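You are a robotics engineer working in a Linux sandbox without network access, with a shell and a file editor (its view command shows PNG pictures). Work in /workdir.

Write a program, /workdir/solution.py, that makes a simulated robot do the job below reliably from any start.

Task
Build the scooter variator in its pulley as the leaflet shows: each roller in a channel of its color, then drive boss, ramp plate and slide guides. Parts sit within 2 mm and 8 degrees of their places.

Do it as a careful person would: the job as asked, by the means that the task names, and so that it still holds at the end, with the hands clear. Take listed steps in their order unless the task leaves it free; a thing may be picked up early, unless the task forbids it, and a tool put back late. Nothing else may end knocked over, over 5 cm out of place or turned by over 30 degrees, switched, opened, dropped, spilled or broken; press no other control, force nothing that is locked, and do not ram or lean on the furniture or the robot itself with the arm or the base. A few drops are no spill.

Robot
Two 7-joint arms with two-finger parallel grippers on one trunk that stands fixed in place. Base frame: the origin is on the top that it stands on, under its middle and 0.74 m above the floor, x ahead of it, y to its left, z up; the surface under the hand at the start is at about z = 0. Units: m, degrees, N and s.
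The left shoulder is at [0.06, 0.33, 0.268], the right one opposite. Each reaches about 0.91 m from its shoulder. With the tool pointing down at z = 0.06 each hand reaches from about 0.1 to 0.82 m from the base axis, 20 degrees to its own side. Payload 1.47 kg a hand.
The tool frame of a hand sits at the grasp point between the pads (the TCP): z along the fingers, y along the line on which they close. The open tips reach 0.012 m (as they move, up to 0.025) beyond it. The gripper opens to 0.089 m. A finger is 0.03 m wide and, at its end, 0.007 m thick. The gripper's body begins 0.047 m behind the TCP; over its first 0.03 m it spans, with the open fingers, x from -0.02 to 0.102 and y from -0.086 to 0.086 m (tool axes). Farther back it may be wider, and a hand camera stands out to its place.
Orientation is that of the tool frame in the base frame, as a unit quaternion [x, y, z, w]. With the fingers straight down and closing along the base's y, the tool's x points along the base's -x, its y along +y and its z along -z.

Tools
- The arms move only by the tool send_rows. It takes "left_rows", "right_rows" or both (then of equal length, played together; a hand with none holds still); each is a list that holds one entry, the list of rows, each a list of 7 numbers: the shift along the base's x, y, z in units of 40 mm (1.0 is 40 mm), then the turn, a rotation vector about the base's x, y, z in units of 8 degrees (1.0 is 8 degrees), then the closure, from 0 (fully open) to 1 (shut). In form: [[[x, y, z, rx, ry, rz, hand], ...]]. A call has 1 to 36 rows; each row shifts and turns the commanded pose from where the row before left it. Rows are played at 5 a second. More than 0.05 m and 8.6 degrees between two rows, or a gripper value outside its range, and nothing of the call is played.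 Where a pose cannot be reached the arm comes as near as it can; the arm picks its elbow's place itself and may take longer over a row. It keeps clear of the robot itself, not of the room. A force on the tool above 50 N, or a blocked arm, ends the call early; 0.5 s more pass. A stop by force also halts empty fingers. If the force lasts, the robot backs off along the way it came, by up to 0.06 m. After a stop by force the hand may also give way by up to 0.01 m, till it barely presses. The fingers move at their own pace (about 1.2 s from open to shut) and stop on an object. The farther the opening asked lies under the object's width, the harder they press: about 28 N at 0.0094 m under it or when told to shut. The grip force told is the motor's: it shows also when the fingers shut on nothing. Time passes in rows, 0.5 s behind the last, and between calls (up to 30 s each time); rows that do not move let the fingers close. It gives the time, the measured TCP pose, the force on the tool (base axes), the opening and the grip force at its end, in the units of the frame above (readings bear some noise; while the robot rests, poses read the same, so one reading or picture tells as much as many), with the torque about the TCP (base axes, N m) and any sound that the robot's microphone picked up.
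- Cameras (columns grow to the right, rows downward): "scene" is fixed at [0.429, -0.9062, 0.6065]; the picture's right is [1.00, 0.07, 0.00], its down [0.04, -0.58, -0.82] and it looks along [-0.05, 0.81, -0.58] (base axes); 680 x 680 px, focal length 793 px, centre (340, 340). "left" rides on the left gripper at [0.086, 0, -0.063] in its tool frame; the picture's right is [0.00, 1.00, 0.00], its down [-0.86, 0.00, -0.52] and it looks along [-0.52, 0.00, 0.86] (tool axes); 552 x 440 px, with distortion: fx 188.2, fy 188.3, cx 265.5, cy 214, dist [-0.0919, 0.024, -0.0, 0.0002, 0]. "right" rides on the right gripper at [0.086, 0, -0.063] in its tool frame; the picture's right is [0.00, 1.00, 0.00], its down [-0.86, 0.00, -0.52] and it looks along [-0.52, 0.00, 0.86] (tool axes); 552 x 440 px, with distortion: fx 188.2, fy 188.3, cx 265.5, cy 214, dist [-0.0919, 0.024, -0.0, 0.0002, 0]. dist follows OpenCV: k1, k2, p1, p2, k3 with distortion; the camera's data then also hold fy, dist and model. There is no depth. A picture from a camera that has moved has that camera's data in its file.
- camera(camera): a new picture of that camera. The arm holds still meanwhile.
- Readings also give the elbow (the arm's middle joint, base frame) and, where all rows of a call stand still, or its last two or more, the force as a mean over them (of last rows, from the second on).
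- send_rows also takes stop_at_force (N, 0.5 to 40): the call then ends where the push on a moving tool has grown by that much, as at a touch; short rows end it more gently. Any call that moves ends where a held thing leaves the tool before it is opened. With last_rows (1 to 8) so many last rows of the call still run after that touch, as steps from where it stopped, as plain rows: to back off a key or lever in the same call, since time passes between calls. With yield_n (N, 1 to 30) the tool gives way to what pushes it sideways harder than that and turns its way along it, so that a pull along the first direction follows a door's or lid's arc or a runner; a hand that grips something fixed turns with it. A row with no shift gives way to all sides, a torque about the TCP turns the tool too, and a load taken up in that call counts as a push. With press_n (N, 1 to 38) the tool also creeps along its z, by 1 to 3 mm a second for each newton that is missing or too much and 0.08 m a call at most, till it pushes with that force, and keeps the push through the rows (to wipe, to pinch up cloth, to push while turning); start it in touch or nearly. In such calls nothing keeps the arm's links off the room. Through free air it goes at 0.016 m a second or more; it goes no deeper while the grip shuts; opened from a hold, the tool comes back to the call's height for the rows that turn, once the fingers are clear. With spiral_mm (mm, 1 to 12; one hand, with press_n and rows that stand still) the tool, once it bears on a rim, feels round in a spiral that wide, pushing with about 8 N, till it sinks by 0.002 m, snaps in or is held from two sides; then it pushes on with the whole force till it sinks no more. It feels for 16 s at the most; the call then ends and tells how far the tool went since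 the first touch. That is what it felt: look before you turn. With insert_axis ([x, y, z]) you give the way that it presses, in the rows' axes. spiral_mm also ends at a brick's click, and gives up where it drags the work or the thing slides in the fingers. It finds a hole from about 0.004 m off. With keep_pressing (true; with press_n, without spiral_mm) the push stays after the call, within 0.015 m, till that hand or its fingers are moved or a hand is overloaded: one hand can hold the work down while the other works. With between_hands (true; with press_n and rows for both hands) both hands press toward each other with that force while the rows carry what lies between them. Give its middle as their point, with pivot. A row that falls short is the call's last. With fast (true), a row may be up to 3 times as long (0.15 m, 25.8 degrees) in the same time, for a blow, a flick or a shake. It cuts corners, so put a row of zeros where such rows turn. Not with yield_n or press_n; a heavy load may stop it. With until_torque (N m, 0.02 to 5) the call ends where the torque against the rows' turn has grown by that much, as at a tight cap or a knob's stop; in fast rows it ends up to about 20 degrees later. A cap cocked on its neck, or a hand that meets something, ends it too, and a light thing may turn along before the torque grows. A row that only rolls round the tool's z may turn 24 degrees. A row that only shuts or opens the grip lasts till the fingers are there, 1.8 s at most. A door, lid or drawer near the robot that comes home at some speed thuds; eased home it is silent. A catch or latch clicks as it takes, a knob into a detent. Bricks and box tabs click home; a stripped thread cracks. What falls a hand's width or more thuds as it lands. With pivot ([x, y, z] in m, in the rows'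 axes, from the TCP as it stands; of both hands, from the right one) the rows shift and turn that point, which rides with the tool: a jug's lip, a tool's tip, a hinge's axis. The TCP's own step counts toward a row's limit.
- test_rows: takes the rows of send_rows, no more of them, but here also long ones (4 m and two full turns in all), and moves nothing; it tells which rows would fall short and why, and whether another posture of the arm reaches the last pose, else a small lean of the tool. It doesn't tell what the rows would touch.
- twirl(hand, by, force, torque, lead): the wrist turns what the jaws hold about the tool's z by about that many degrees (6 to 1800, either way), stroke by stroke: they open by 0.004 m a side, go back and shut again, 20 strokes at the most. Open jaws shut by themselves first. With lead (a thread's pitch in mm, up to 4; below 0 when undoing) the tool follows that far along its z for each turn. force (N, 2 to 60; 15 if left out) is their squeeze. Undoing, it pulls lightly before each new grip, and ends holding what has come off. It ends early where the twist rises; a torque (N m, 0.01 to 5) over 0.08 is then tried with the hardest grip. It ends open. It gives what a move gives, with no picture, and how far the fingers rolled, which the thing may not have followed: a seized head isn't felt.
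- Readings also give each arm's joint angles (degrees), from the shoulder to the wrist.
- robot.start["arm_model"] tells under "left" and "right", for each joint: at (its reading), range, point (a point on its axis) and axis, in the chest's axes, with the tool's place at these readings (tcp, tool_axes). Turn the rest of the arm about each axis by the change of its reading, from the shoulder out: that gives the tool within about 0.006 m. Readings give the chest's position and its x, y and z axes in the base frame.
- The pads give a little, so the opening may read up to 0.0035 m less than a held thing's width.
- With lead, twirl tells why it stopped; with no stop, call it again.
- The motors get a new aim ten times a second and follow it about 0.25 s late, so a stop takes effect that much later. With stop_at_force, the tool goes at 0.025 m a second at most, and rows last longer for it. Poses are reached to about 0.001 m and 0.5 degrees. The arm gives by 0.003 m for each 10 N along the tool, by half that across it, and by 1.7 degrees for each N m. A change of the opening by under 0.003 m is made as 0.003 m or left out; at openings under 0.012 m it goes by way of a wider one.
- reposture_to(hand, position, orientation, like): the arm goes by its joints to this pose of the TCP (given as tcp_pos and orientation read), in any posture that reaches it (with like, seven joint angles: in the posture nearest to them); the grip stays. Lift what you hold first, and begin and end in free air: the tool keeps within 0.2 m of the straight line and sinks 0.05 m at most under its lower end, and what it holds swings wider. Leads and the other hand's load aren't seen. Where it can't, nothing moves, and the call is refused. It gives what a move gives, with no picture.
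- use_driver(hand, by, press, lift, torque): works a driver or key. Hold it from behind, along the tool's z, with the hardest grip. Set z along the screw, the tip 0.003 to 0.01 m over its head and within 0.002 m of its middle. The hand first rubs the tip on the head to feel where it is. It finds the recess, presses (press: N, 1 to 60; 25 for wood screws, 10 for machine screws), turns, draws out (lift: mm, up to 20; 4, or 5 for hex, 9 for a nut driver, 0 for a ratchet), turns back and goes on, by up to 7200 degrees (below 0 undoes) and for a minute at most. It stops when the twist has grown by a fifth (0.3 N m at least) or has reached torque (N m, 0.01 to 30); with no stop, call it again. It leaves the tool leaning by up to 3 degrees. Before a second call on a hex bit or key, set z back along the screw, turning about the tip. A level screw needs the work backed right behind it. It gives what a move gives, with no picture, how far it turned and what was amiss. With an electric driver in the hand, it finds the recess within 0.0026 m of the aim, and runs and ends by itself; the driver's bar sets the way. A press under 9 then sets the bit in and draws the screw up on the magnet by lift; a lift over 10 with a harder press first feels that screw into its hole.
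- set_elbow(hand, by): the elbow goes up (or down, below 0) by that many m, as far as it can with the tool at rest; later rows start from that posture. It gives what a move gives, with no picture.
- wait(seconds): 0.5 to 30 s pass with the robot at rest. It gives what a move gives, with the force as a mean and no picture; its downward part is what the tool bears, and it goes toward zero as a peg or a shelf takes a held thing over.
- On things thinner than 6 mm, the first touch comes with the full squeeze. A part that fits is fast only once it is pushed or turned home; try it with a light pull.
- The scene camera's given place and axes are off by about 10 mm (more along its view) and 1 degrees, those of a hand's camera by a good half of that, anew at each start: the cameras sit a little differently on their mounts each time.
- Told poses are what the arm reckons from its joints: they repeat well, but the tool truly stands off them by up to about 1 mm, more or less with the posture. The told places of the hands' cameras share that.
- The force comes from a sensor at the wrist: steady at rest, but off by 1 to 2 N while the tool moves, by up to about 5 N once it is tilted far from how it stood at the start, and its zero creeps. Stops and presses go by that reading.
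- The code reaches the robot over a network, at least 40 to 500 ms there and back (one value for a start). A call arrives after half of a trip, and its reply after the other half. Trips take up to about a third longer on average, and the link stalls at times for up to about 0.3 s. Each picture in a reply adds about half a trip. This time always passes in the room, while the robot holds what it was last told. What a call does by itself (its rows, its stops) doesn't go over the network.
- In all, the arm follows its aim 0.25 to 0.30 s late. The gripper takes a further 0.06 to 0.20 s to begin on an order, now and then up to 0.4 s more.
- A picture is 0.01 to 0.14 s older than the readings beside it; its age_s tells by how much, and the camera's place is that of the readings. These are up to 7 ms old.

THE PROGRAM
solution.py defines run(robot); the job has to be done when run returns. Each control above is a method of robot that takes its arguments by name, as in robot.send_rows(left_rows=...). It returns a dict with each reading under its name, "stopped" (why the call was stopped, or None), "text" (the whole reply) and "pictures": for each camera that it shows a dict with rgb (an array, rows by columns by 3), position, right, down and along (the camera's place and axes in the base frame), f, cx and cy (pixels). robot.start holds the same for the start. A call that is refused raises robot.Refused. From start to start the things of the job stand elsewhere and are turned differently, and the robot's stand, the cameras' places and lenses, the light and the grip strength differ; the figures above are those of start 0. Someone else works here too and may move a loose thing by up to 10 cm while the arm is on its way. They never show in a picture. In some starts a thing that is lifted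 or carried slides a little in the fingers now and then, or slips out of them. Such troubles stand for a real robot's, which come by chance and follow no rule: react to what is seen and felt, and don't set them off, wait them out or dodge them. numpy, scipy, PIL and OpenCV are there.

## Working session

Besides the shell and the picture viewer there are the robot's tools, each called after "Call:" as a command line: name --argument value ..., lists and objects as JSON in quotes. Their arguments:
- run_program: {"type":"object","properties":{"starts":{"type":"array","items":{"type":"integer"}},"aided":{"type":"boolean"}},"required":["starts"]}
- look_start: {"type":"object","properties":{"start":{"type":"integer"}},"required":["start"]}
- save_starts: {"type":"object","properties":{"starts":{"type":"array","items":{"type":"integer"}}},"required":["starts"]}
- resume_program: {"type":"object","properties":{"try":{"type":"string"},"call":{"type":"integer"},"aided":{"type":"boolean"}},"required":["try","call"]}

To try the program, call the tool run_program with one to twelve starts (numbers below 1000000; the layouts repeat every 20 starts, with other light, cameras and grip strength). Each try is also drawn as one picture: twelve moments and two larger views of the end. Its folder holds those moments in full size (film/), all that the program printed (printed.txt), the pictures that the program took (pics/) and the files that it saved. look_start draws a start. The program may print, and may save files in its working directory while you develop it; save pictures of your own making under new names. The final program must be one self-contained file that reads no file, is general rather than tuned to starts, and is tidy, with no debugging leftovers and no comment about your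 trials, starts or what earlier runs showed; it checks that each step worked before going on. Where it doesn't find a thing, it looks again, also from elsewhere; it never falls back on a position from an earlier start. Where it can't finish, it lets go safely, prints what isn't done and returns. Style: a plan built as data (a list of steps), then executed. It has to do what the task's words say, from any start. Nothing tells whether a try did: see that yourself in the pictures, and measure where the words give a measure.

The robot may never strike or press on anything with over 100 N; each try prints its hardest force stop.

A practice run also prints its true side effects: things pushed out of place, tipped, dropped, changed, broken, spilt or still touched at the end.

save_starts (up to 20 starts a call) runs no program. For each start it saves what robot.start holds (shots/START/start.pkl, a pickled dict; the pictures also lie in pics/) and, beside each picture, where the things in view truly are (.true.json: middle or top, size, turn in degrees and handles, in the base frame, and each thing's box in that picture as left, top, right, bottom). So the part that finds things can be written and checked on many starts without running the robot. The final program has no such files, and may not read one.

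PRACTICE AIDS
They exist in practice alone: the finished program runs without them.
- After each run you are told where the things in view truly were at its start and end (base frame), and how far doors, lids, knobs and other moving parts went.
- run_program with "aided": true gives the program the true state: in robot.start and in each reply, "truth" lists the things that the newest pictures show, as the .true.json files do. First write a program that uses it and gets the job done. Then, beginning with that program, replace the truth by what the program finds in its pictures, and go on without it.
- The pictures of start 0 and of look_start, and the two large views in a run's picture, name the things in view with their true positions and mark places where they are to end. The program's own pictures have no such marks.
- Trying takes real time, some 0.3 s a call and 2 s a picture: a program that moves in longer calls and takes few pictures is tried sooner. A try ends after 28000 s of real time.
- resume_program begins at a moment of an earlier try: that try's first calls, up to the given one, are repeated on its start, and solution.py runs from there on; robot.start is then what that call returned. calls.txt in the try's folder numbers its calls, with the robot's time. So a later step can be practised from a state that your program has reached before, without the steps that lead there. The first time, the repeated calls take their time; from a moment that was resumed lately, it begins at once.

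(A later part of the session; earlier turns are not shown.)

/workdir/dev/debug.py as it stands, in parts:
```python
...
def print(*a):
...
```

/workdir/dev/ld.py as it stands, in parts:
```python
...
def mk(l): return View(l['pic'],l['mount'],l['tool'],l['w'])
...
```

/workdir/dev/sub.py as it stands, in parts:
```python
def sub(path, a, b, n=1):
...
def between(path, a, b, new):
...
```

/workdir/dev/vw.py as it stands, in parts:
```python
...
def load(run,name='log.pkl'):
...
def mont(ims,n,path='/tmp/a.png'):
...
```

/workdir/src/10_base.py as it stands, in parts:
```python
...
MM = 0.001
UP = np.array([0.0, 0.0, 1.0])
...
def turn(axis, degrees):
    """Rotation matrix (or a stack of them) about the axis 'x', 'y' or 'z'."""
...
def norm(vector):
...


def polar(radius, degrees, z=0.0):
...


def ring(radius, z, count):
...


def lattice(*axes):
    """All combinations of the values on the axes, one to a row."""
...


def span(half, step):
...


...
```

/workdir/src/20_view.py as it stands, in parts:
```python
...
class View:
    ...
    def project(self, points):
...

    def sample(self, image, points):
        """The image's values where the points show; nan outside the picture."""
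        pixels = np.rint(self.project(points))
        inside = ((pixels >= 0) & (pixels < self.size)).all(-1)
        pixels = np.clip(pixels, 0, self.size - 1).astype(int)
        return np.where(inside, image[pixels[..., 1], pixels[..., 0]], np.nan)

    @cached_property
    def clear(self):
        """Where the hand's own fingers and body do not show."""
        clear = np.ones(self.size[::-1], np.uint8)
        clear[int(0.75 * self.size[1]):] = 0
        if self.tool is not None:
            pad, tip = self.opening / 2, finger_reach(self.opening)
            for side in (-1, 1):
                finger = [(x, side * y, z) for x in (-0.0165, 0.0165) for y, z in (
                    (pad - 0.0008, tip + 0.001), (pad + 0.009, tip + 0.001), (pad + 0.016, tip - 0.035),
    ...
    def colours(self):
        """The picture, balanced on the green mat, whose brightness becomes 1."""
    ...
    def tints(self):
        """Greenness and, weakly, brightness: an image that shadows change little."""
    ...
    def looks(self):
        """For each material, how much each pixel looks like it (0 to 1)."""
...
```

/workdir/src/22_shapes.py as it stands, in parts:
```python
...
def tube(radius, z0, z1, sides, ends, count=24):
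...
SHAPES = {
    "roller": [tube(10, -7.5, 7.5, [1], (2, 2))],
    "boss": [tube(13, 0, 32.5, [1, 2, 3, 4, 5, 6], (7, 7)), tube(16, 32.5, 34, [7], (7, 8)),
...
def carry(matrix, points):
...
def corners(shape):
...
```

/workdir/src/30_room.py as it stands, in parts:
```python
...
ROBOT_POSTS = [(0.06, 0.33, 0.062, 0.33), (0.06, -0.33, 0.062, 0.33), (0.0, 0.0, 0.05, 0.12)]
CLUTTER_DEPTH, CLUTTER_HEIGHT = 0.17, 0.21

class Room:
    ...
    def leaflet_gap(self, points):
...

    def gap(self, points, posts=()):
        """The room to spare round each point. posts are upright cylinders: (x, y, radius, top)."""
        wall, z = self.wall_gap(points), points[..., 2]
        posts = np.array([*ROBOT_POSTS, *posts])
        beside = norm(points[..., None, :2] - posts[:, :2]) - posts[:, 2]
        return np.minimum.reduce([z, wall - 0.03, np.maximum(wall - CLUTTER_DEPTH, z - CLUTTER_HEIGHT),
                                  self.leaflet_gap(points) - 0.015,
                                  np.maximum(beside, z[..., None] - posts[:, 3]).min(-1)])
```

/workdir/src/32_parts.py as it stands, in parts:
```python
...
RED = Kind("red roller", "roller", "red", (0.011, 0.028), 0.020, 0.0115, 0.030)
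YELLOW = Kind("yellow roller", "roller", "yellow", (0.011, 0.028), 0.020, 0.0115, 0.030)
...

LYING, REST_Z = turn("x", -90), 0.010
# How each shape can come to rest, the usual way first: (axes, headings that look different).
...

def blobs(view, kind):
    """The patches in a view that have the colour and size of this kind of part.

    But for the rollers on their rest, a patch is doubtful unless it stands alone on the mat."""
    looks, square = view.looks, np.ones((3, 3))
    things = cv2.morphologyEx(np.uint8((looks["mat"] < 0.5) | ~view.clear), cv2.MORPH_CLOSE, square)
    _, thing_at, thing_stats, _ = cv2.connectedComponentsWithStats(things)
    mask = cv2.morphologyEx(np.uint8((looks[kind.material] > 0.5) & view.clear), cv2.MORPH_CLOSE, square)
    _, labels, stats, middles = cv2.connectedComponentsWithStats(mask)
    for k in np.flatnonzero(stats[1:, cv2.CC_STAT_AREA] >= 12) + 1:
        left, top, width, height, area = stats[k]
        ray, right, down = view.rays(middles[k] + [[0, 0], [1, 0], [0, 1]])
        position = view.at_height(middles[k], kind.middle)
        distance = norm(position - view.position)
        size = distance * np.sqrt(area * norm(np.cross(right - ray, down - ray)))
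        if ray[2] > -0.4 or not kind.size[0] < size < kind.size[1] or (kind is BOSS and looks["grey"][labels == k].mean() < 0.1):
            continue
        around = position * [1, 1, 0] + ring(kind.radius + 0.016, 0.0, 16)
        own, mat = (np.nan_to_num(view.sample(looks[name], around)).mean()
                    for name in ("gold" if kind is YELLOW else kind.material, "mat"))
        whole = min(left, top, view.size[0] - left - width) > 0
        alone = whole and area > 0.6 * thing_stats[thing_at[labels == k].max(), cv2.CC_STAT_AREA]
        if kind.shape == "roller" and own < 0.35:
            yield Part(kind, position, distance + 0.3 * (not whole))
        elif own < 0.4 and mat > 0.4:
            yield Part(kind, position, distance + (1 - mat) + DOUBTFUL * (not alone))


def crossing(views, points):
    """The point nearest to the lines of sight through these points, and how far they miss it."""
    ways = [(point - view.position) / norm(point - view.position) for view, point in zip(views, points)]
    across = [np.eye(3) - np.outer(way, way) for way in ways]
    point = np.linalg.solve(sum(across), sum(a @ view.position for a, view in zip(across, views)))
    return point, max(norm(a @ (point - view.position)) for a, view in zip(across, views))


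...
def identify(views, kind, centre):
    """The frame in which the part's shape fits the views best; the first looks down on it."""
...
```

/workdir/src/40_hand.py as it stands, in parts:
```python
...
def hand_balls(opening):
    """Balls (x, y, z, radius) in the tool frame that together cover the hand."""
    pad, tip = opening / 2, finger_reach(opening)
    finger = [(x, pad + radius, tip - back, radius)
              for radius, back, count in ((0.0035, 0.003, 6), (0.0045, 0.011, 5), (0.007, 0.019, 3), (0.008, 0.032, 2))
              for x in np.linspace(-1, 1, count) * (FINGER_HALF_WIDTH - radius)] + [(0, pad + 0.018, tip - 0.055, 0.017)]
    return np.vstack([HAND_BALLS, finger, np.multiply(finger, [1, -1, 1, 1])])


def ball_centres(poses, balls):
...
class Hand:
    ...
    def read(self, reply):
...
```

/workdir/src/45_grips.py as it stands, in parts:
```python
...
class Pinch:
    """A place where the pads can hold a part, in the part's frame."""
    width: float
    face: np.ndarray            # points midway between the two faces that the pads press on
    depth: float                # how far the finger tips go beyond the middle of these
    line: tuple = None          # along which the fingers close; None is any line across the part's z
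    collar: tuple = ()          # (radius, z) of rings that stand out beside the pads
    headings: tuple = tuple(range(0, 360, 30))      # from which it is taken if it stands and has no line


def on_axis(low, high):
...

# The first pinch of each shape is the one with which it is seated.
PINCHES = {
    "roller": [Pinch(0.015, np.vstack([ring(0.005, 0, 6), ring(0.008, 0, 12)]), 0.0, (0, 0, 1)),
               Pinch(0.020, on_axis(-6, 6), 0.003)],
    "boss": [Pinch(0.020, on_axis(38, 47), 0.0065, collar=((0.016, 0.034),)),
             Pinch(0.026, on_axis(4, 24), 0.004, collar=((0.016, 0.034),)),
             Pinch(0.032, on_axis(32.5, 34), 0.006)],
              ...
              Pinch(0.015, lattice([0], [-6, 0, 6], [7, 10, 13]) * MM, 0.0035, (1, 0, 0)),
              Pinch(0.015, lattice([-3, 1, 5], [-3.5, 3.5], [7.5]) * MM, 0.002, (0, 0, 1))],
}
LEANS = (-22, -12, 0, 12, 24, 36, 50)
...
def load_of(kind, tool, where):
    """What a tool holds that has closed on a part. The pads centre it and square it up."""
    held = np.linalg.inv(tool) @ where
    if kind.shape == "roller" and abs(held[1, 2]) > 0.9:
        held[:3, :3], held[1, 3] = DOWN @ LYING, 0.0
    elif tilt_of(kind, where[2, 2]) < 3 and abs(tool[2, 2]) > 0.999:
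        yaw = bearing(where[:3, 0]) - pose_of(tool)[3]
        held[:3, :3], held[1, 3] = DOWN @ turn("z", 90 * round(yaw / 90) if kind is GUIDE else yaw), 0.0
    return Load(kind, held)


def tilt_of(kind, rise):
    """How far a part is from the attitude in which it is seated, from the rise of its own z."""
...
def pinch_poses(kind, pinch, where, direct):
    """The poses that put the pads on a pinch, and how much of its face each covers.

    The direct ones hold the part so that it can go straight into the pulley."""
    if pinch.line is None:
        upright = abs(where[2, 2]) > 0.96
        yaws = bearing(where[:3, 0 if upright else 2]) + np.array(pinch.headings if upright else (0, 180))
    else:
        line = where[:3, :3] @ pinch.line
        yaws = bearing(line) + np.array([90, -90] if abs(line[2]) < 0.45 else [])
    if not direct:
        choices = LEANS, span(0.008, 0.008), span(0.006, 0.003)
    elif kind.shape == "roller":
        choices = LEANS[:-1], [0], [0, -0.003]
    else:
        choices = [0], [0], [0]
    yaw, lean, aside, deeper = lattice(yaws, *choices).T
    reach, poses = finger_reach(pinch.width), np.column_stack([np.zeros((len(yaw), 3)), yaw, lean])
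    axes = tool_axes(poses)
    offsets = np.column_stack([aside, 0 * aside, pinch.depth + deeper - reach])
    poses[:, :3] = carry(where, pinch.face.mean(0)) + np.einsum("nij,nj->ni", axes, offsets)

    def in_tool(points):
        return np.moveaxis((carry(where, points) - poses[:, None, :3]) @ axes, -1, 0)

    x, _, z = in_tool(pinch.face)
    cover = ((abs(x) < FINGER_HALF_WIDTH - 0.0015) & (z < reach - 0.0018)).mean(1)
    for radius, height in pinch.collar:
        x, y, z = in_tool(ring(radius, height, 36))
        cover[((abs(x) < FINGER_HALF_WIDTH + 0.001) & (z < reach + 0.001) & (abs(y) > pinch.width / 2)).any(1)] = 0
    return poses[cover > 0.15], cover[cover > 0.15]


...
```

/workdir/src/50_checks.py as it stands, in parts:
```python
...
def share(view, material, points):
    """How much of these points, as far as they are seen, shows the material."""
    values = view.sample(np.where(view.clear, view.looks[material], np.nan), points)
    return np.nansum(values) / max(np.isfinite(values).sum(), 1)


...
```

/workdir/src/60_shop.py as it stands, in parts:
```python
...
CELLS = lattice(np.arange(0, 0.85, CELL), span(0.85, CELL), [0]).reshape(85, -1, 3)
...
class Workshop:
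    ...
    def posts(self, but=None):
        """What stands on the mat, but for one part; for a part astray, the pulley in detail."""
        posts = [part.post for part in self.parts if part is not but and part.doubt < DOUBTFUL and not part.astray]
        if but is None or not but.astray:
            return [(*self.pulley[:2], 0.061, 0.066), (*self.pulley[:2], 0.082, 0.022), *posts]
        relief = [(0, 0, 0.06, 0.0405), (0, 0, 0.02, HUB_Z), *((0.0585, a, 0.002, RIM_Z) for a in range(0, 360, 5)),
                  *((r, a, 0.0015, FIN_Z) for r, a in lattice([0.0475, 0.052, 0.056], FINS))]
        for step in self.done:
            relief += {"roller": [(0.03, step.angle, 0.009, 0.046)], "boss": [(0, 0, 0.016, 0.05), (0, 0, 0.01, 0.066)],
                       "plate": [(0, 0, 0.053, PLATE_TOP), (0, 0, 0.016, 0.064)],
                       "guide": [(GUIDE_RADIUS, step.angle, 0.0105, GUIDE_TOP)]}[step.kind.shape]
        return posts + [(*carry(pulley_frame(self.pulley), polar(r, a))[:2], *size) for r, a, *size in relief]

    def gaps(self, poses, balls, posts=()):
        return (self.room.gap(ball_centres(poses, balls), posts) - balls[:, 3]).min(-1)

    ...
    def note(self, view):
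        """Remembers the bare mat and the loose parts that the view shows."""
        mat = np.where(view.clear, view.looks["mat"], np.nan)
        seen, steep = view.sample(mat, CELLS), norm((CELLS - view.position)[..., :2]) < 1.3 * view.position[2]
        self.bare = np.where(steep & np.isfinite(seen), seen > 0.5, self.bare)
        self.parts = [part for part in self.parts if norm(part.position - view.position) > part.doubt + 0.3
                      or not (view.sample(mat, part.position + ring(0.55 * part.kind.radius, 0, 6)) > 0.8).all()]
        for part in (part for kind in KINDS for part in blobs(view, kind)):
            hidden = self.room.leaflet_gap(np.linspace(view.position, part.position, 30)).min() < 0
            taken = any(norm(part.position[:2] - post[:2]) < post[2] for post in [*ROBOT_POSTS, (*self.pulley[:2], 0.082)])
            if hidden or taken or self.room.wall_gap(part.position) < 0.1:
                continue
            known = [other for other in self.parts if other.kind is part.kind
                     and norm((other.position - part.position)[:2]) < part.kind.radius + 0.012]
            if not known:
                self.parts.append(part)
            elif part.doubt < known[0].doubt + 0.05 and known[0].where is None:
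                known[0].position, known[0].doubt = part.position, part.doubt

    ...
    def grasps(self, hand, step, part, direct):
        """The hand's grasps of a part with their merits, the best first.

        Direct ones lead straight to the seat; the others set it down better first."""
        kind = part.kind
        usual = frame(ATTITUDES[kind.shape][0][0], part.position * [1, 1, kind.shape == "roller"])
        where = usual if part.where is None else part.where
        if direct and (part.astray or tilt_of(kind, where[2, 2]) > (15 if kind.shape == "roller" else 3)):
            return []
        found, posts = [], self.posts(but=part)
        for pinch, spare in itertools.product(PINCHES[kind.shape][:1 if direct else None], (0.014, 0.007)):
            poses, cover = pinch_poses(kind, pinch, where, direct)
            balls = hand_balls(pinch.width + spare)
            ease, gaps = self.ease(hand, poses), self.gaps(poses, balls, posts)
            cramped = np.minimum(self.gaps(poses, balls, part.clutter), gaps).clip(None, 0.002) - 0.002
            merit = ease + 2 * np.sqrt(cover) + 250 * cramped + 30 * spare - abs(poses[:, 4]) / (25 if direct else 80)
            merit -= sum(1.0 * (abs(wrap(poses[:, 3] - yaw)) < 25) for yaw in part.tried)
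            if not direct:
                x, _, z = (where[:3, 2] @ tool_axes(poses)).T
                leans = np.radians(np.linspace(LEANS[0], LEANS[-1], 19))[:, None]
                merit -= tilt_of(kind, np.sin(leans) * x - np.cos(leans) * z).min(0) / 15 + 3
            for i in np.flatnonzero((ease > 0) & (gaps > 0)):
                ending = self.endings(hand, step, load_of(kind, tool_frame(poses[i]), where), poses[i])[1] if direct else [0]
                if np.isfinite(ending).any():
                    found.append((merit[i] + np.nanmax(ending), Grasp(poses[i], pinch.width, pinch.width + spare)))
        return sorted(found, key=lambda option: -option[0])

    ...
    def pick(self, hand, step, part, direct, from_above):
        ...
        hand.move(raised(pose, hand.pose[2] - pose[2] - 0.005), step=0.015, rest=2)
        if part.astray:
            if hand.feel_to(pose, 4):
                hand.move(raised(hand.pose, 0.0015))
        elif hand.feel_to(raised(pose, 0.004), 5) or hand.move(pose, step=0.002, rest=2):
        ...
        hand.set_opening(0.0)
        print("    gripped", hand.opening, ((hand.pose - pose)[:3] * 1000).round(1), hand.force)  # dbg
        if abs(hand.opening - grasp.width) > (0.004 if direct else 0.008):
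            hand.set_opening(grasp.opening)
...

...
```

View /tmp/a.png

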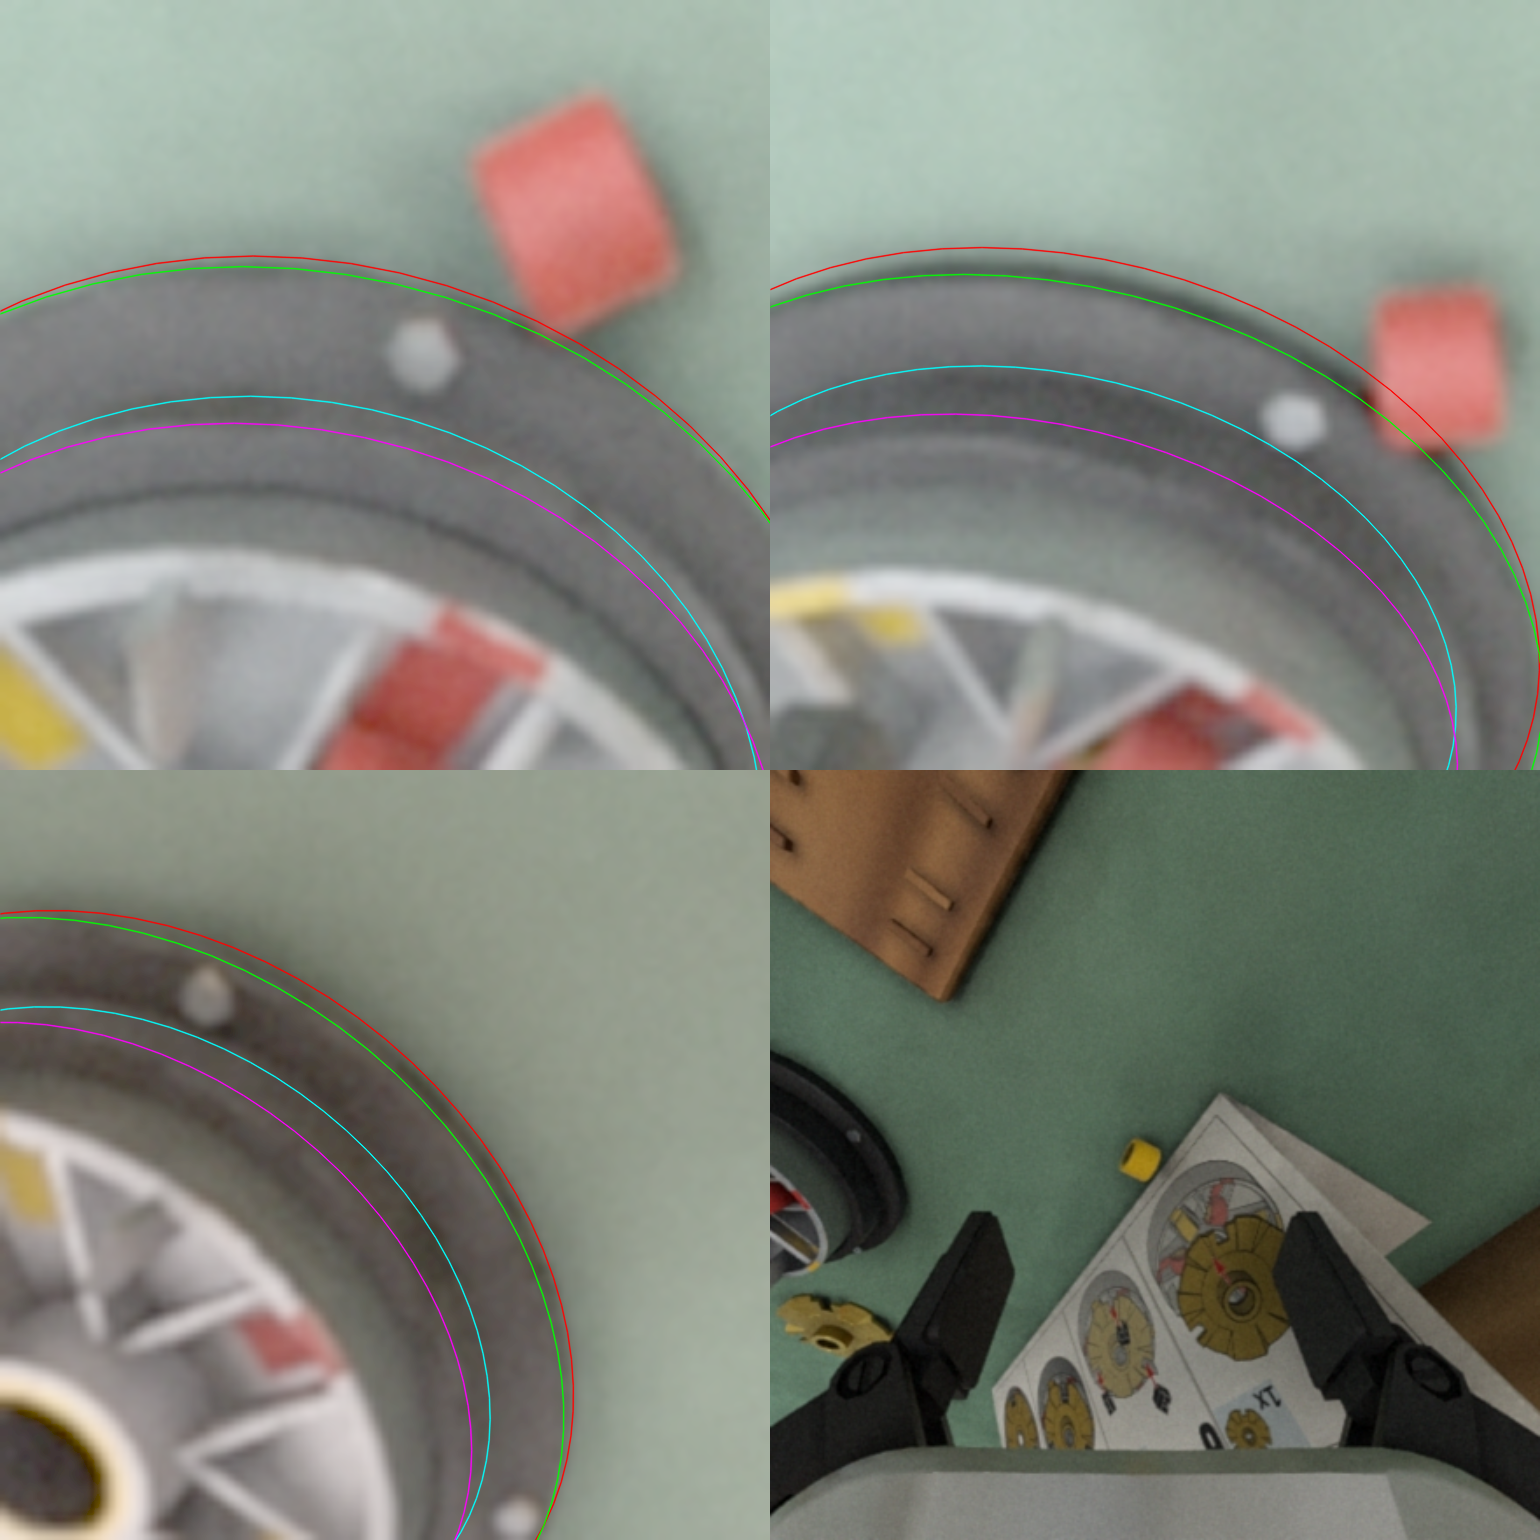

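```bash
cd /workdir; python3 - <<'E'
exec(open('dev/sub.py').read())
# shape of the roller
sub('22_shapes.py','''    "roller": [tube(10, -7.5, 7.5, [1], (2, 2))],''','''    "roller": [tube(10, -7.5, 7.5, [1], (2, 2)),
               *(tube(7, z, z + 0.01, [3], (3, 3), 16) for z in (-7.51, 7.5)),
               *(tube(2.5, z, z + 0.01, [4], (4, 4), 8) for z in (-7.52, 7.51))],''')
# room margins
sub('30_room.py','''    def gap(self, points, posts=()):
        """The room to spare round each point. posts are upright cylinders: (x, y, radius, top)."""''','''    def gap(self, points, posts=(), leaflet_margin=LEAFLET_MARGIN):
        """The room to spare round each point. posts are upright cylinders: (x, y, radius, top)."""''')
sub('30_room.py','self.leaflet_gap(points) - 0.015,','self.leaflet_gap(points) - leaflet_margin,')
sub('30_room.py','CLUTTER_DEPTH, CLUTTER_HEIGHT = 0.17, 0.21','CLUTTER_DEPTH, CLUTTER_HEIGHT, LEAFLET_MARGIN = 0.17, 0.21, 0.015')
# blobs
sub('32_parts.py','''def blobs(view, kind):''','''def filled(mask):
    """The mask, with each of its patches filled out to a convex one."""
    outlines = cv2.findContours(mask, cv2.RETR_EXTERNAL, cv2.CHAIN_APPROX_SIMPLE)[0]
    result = mask.copy()
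    for outline in outlines:
        cv2.fillConvexPoly(result, cv2.convexHull(outline), 1)
    return result


def blobs(view, kind):''')
sub('32_parts.py','''    mask = cv2.morphologyEx(np.uint8((looks[kind.material] > 0.5) & view.clear), cv2.MORPH_CLOSE, square)
''','''    mask, red = (cv2.morphologyEx(np.uint8((looks[name] > 0.5) & view.clear), cv2.MORPH_CLOSE, square)
                 for name in (kind.material, "red"))
    if kind.shape == "roller":      # a red roller's brass core belongs to it
        mask = filled(red) if kind is RED else filled(mask) & ~filled(red)
''')
sub('32_parts.py','LYING, REST_Z = turn("x", -90), 0.010','LYING, REST_Z, REST_BARS_Z = turn("x", -90), 0.010, 0.014')
# finger corners
sub('40_hand.py','''              for radius, back, count in ((0.0035, 0.003, 6), (0.0045, 0.011, 5), (0.007, 0.019, 3), (0.008, 0.032, 2))
''','''              for radius, back, count in ((0.0005, 0.0005, 2), (0.0035, 0.0035, 6), (0.0045, 0.011, 5),
                                          (0.007, 0.019, 3), (0.008, 0.032, 2))
''')
# pinches
sub('45_grips.py','''    headings: tuple = tuple(range(0, 360, 30))      # from which it is taken if it stands and has no line
''','''    headings: tuple = tuple(range(0, 360, 30))      # from which it is taken if it stands and has no line
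    cost: float = 0.0
''')
sub('45_grips.py','''    "roller": [Pinch(0.015, np.vstack([ring(0.005, 0, 6), ring(0.008, 0, 12)]), 0.0, (0, 0, 1)),
               Pinch(0.020, on_axis(-6, 6), 0.003)],''','''    "roller": [Pinch(0.015, ring(0.0085, 0, 24), 0.0, (0, 0, 1)),
               Pinch(0.020, on_axis(-6, 6), 0.003),
               *(Pinch(0.024, on_axis(-4, 4), 0.003, turn("y", askew) @ UP, cost=2) for askew in ASKEW)],''')
sub('45_grips.py','''              Pinch(0.015, lattice([-3, 1, 5], [-3.5, 3.5], [7.5]) * MM, 0.002, (0, 0, 1))],''','''              Pinch(0.015, lattice([-3, 1, 5], [-3.5, 3.5], [7.5]) * MM, 0.002, (0, 0, 1)),
              *(Pinch(0.022, on_axis(6, 12), 0.003, polar(1, askew), cost=2) for askew in ASKEW)],''')
sub('45_grips.py','''# The first pinch of each shape is the one with which it is seated.
''','''# The first pinch of each shape is the one with which it is seated; those askew get it out of a tight spot.
ASKEW = (-68, -45, -22, 22, 45, 68)
''')
sub('45_grips.py','elif tilt_of(kind, where[2, 2]) < 3 and abs(tool[2, 2]) > 0.999:','elif where[2, 2] > 0.998 and abs(tool[2, 2]) > 0.999 and kind.shape != "roller":')
sub('45_grips.py','''        choices = LEANS, span(0.008, 0.008), span(0.006, 0.003)
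    elif kind.shape == "roller":
        choices = LEANS[:-1], [0], [0, -0.003]''','''        choices = LEANS, span(0.01, 0.005), span(0.005, 0.0025)
    elif kind.shape == "roller":
        choices = LEANS[:-1], span(0.008, 0.004), [0, -0.002, -0.004]''')
sub('45_grips.py','''    """The poses that put the pads on a pinch, and how much of its face each covers.
''','''    """The poses that put the pads on a pinch, and how well each holds it.
''')
sub('45_grips.py','''    return poses[cover > 0.15], cover[cover > 0.15]''','''    return poses[cover > 0.15], (2 * np.sqrt(cover) - 40 * abs(aside) - pinch.cost)[cover > 0.15]''')
# shop
sub('60_shop.py','''            return [(*self.pulley[:2], 0.061, 0.066), (*self.pulley[:2], 0.082, 0.022), *posts]''','''            return posts + [(*self.pulley[:2], *size) for size in ((0.061, 0.066), (0.068, 0.027), (0.081, 0.014))]''')
sub('60_shop.py','''    def gaps(self, poses, balls, posts=()):
        return (self.room.gap(ball_centres(poses, balls), posts) - balls[:, 3]).min(-1)''','''    def gaps(self, poses, balls, posts=(), leaflet_margin=LEAFLET_MARGIN):
        return (self.room.gap(ball_centres(poses, balls), posts, leaflet_margin) - balls[:, 3]).min(-1)''')
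between('60_shop.py','''        found, posts = [], self.posts(but=part)''','''            merit -= sum(1.0''','''        found, posts = [], self.posts(but=part)
        if carry(where, corners(kind.solids))[:, 2].min() > REST_Z / 2 and not part.astray:
            posts.append((*part.position[:2], 0.04, REST_BARS_Z + 0.002))
        margin = min(LEAFLET_MARGIN, self.room.leaflet_gap(part.position) - 0.008)
        for pinch, spare in itertools.product(PINCHES[kind.shape][:1 if direct else None], (0.014, 0.007)):
            if pinch.cost and len(found) > 40:
                break
            poses, hold = pinch_poses(kind, pinch, where, direct)
            ease = self.ease(hand, poses)
            poses, hold, ease = poses[ease > 0], hold[ease > 0], ease[ease > 0]
            balls = np.vstack([hand_balls(pinch.width + spare), hand_balls(pinch.width)])
            gaps = self.gaps(poses, balls, posts, margin)
            poses, hold, ease, gaps = poses[gaps > 0], hold[gaps > 0], ease[gaps > 0], gaps[gaps > 0]
            cramped = np.minimum(self.gaps(poses, balls, part.clutter, margin), gaps).clip(None, 0.002) - 0.002
            merit = ease + hold + 250 * cramped + 30 * spare - abs(poses[:, 4]) / (25 if direct else 80)
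''')
sub('60_shop.py','for i in np.flatnonzero((ease > 0) & (gaps > 0)):','for i in range(len(poses)):')
sub('60_shop.py','(0.004 if direct else 0.008)','(0.002 if direct else 0.011)')
sub('60_shop.py','''        self.parts = [part for part in self.parts if norm(part.position - view.position) > part.doubt + 0.3
                      or not (view.sample(mat, part.position + ring(0.55 * part.kind.radius, 0, 6)) > 0.8).all()]
        for part in (part for kind in KINDS for part in blobs(view, kind)):''','''        self.parts = [part for part in self.parts if not gone(view, part)]
        for part in (part for kind in KINDS for part in blobs(view, kind)):''')
sub('60_shop.py','''        mat = np.where(view.clear, view.looks["mat"], np.nan)
        seen, steep = view.sample(mat, CELLS), norm((CELLS - view.position)[..., :2]) < 1.3 * view.position[2]
        self.bare = np.where(steep & np.isfinite(seen), seen > 0.5, self.bare)''','''        mat, steep = view.shows("mat", CELLS), norm((CELLS - view.position)[..., :2]) < 1.3 * view.position[2]
        self.bare = np.where(steep & np.isfinite(mat), mat > 0.5, self.bare)''')
sub('20_view.py','''    @cached_property
    def clear(self):''','''    def shows(self, material, points):
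        """How much the points look like the material; nan where they are not seen."""
        return self.sample(np.where(self.clear, self.looks[material], np.nan), points)

    @cached_property
    def clear(self):''')
sub('50_checks.py','values = view.sample(np.where(view.clear, view.looks[material], np.nan), points)','values = view.shows(material, points)')
sub('32_parts.py','''def crossing(views, points):''','''def gone(view, part):
    """Whether the view shows that the part is no longer where it was."""
    offset = part.position - view.position
    if norm(offset) > part.doubt + 0.3:
        return False
    if part.kind.shape == "roller" and norm(offset[:2]) < 0.7 * abs(offset[2]):
        return (view.shows(part.kind.material, part.position + np.vstack([ring(r, 0, 8) for r in (0.005, 0.009)])) < 0.3).all()
    return (view.shows("mat", part.position + ring(0.55 * part.kind.radius, 0, 6)) > 0.8).all()


def crossing(views, points):''')
E
cat > /tmp/m.py <<'E'
exec(open('/workdir/dev/ld.py').read())
for run,idx in (('28.6',(13,31,32,15)),('28.1',(23,20,18)),('28.4',(37,38,39))):
  L=load(run)
  for i in idx:
    v=mk(L[i]); print(run,i,[(k.name[0],p.position[:2].round(3).tolist(),round(float(p.doubt),2)) for k in (RED,YELLOW) for p in blobs(v,k)])
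    print('     truth',[(t['name'][0],t['centre']) for t in L[i]['truth'] if t['name'].endswith(' roller')])
L=load('28.6'); t0=time.time()
f=identify([mk(L[32]),mk(L[13])],RED,np.array([0.216,-0.117,0.008])); print(f.where.round(3),f.misfit,time.time()-t0)
L=load('28.4')
for i,k,c in ((42,YELLOW,[.33,.4096,.011]),(52,YELLOW,[.361,.3184,.01]),(49,YELLOW,[.2765,.3352,.0205])):
    f=identify([mk(L[i]),mk(L[i+1])],k,np.array(c)); print(f.where[:3,3].round(4),f.misfit)
E
python3 /tmp/m.py;(timeout 550 python3 dev/plan.py "range(0,10)" > /tmp/p0.txt 2>&1) & (time timeout 550 python3 dev/plan.py "range(10,20)" > /tmp/p1.txt 2>&1); wait; cat /tmp/p0.txt /tmp/p1.txt
```

```text
28.6 13 [('r', [0.232, 0.138], 0.3), ('r', [0.224, 0.347], 0.47), ('y', [0.284, 0.246], 0.38), ('y', [0.227, 0.294], 0.42)]
     truth [('r', [0.225, 0.348, 0.02]), ('y', [0.227, 0.296, 0.02]), ('r', [0.23, 0.116, 0.036]), ('y', [0.279, 0.35, 0.02]), ('r', [0.216, -0.117, 0.008]), ('y', [0.284, 0.247, 0.02])]
28.6 31 [('r', [0.176, 0.116], 0.33), ('r', [0.212, -0.106], 0.4), ('r', [0.211, 0.052], 0.34), ('r', [0.24, 0.119], 0.34), ('y', [0.253, 0.236], 0.37), ('y', [0.268, 0.279], 0.4), ('y', [0.421, -0.018], 0.46)]
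     truth [('r', [0.178, 0.113, 0.036]), ('y', [0.269, 0.282, 0.018]), ('r', [0.228, 0.117, 0.036]), ('y', [0.429, -0.02, 0.01]), ('r', [0.216, -0.117, 0.008]), ('y', [0.252, 0.236, 0.02])]
28.6 32 [('r', [0.217, -0.116], 0.14), ('y', [0.416, -0.024], 0.26)]
     truth [('r', [0.178, 0.113, 0.036]), ('y', [0.269, 0.282, 0.018]), ('r', [0.228, 0.117, 0.036]), ('y', [0.429, -0.02, 0.01]), ('r', [0.216, -0.117, 0.008]), ('y', [0.252, 0.236, 0.02])]
28.6 15 [('r', [0.225, 0.348], 0.15), ('y', [0.279, 0.351], 0.16), ('y', [0.227, 0.296], 0.16), ('y', [0.285, 0.246], 0.19)]
     truth [('r', [0.225, 0.348, 0.02]), ('y', [0.227, 0.296, 0.02]), ('r', [0.23, 0.116, 0.036]), ('y', [0.279, 0.35, 0.02]), ('r', [0.216, -0.117, 0.008]), ('y', [0.284, 0.247, 0.02])]
28.1 23 [('r', [0.38, 0.501], 0.15), ('y', [0.354, 0.292], 0.25), ('y', [0.337, 0.396], 0.19), ('y', [0.29, 0.335], 0.24)]
     truth [('r', [0.379, 0.501, 0.008]), ('y', [0.293, 0.336, 0.02]), ('r', [0.279, 0.167, 0.036]), ('y', [0.337, 0.396, 0.02]), ('r', [0.229, 0.163, 0.036]), ('y', [0.354, 0.294, 0.02])]
28.1 20 [('r', [0.316, 0.391], 0.15), ('y', [0.292, 0.337], 0.45), ('y', [0.338, 0.396], 0.15)]
     truth [('r', [0.314, 0.392, 0.02]), ('y', [0.293, 0.336, 0.02]), ('r', [0.279, 0.167, 0.036]), ('y', [0.337, 0.396, 0.02]), ('r', [0.229, 0.163, 0.036]), ('y', [0.354, 0.294, 0.02])]
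28.1 18 [('r', [0.315, 0.392], 0.21), ('y', [0.355, 0.294], 0.22), ('y', [0.292, 0.336], 0.2), ('y', [0.338, 0.396], 0.22)]
     truth [('r', [0.314, 0.392, 0.02]), ('y', [0.293, 0.336, 0.02]), ('r', [0.279, 0.167, 0.036]), ('y', [0.337, 0.396, 0.02]), ('r', [0.229, 0.163, 0.036]), ('y', [0.354, 0.294, 0.02])]
28.4 37 [('y', [0.212, 0.375], 0.16)]
     truth [('r', [0.23, 0.163, 0.036]), ('y', [0.211, 0.376, 0.02]), ('r', [0.258, 0.121, 0.036]), ('y', [0.253, 0.179, 0.036]), ('r', [0.279, 0.167, 0.036]), ('y', [0.276, 0.334, 0.02])]
28.4 38 [('y', [0.211, 0.375], 0.14)]
     truth [('r', [0.23, 0.163, 0.036]), ('y', [0.211, 0.376, 0.02]), ('r', [0.258, 0.121, 0.036]), ('y', [0.253, 0.179, 0.036]), ('r', [0.279, 0.167, 0.036]), ('y', [0.276, 0.334, 0.02])]
28.4 39 [('y', [0.277, 0.333], 0.15), ('y', [0.212, 0.375], 0.14)]
     truth [('r', [0.23, 0.163, 0.036]), ('y', [0.211, 0.376, 0.02]), ('r', [0.258, 0.121, 0.036]), ('y', [0.253, 0.179, 0.036]), ('r', [0.279, 0.167, 0.036]), ('y', [0.276, 0.334, 0.02])]
    hypotheses [(0, 0.689), (0, 0.685), (0, 0.697), (1, 0.217)]
    tilted 11.2 0.21
[[ 1.     0.     0.     0.217]
 [ 0.     1.     0.    -0.117]
 [ 0.     0.     1.     0.008]
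 [ 0.     0.     0.     1.   ]] 0.21652634 0.9901871681213379
    hypotheses [(0, 0.14), (0, 0.147), (0, 0.142), (1, 0.197)]
    tilted 4.5 0.137
[0.3301 0.4103 0.0058] 0.14039601
    hypotheses [(0, 0.106), (0, 0.106), (0, 0.108), (1, 0.188)]
    tilted 3.2 0.092
[0.3608 0.3191 0.0071] 0.10613801
    hypotheses [(0, 0.066), (0, 0.067), (0, 0.066), (1, 0.24), (1, 0.247)]
    tilted 1.1 0.065
[0.2766 0.3348 0.0194] 0.065963864
0 l l l l l l l r r r l
1 r l l l l l l-22~l l l l NOCHOICE
2 r12 r12 l-22 l l l36 l l l l l
3 l l l-22 l l l-12 r r r r l
4 r12 r12 [r look2 True [0.2 0.4]]l36 l-12 l12 l36 l l l l l
5 l l l l l l l r r r r
6 r r r24 r r12 r12 r-22~r r r r r-22~r
7 l l l l l l l l l r r12~r
8 l l l l l l l l l r l-22~l
9 l l l l l l l l l l NOCHOICE
10 l l l l l l l l l l l
11 l l l12 l l l-12 l l l l l
12 r l l l l l r r r r r
13 r12 l12 l-22 l l l12 r r r r r
14 l l-12 l-22 l l r r r r l l
15 l l l l l l l-22~l l l l l
16 r r r-22 r r r-12 r r r r-12~r r-22~r
17 r r r12 r r r12 r r r l l
18 l l12 r r r l r l l l l
19 l l l l l l l l l l NOCHOICE
real	0m57.741s
user	0m57.019s
sys	0m0.317s
```

```bash
cd /workdir; cat > /tmp/m.py <<'E'
exec(open('/workdir/dev/ld.py').read())
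ims=[]
for run,i,k,c in (('28.6',13,RED,[.216,-.117,.008]),('28.4',42,YELLOW,[.33,.4096,.01]),('28.4',43,YELLOW,[.33,.4096,.01]),('28.4',50,YELLOW,[.2765,.3352,.0205])):
    v=mk(load(run)[i]); p=np.round(v.project(np.array(c))).astype(int); s=np.s_[p[1]-22:p[1]+22,p[0]-22:p[0]+22]
    up=lambda a:cv2.resize(a,None,fx=9,fy=9,interpolation=cv2.INTER_NEAREST)
    g=lambda a:np.uint8(np.repeat(np.clip(a,0,1)[...,None],3,2)*255)
    ims+=[up(v.picture['rgb'][s]),up(g(v.looks[k.material][s])),up(g(v.tints[s][...,0]*.3+.7)),up(g(v.looks['gold'][s]))]
    print(v.colours[p[1],p[0]-12:p[0]+1].round(2).tolist())
mont(ims,4)
E
python3 /tmp/m.py
```

```text
[[0.6399999856948853, 0.7400000095367432, 0.6299999952316284], [0.6700000166893005, 0.6700000166893005, 0.550000011920929], [0.699999988079071, 0.5400000214576721, 0.4300000071525574], [0.75, 0.4099999964237213, 0.3199999928474426], [0.8799999952316284, 0.36000001430511475, 0.2800000011920929], [1.059999942779541, 0.4099999964237213, 0.30000001192092896], [1.2799999713897705, 0.6100000143051147, 0.3700000047683716], [1.5700000524520874, 0.9800000190734863, 0.5], [1.8899999856948853, 1.399999976158142, 0.6800000071525574], [2.009999990463257, 1.590000033378601, 0.7200000286102295], [1.9199999570846558, 1.5299999713897705, 0.6700000166893005], [1.590000033378601, 1.2599999904632568, 0.49000000953674316], [0.9900000095367432, 0.7200000286102295, 0.15000000596046448]]
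[[1.3899999856948853, 1.1399999856948853, 0.23999999463558197], [1.399999976158142, 1.1399999856948853, 0.25], [1.399999976158142, 1.149999976158142, 0.27000001072883606], [1.409999966621399, 1.149999976158142, 0.2800000011920929], [1.3899999856948853, 1.1399999856948853, 0.27000001072883606], [1.3600000143051147, 1.100000023841858, 0.25], [1.340000033378601, 1.0800000429153442, 0.23999999463558197], [1.3200000524520874, 1.0700000524520874, 0.23999999463558197], [1.309999942779541, 1.0499999523162842, 0.23000000417232513], [1.2999999523162842, 1.0399999618530273, 0.23999999463558197], [1.2999999523162842, 1.0299999713897705, 0.23999999463558197], [1.2899999618530273, 1.0199999809265137, 0.23000000417232513], [1.2999999523162842, 1.0199999809265137, 0.23000000417232513]]
[[0.6899999976158142, 0.7699999809265137, 0.5899999737739563], [0.6499999761581421, 0.6700000166893005, 0.46000000834465027], [0.550000011920929, 0.5299999713897705, 0.2800000011920929], [0.5400000214576721, 0.46000000834465027, 0.15000000596046448], [0.6899999976158142, 0.550000011920929, 0.12999999523162842], [1.0199999809265137, 0.8399999737739563, 0.25], [1.309999942779541, 1.0700000524520874, 0.33000001311302185], [1.399999976158142, 1.1299999952316284, 0.3400000035762787], [1.409999966621399, 1.1399999856948853, 0.3499999940395355], [1.409999966621399, 1.1100000143051147, 0.3499999940395355], [1.3799999952316284, 1.0800000429153442, 0.3199999928474426], [1.3300000429153442, 1.0399999618530273, 0.2800000011920929], [1.3200000524520874, 1.0399999618530273, 0.27000001072883606]]
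[[0.7799999713897705, 0.550000011920929, 0.33000001311302185], [0.7900000214576721, 0.5400000214576721, 0.23999999463558197], [0.7599999904632568, 0.5, 0.05999999865889549], [0.9800000190734863, 0.699999988079071, 0.10000000149011612], [1.2899999618530273, 1.0, 0.23000000417232513], [1.5399999618530273, 1.2400000095367432, 0.3400000035762787], [1.6100000143051147, 1.2899999618530273, 0.33000001311302185], [1.6100000143051147, 1.2899999618530273, 0.33000001311302185], [1.559999942779541, 1.2599999904632568, 0.2800000011920929], [1.559999942779541, 1.25, 0.28999999165534973], [1.5399999618530273, 1.2300000190734863, 0.30000001192092896], [1.5299999713897705, 1.2200000286102295, 0.3100000023841858], [1.5199999809265137, 1.2200000286102295, 0.33000001311302185]]
```

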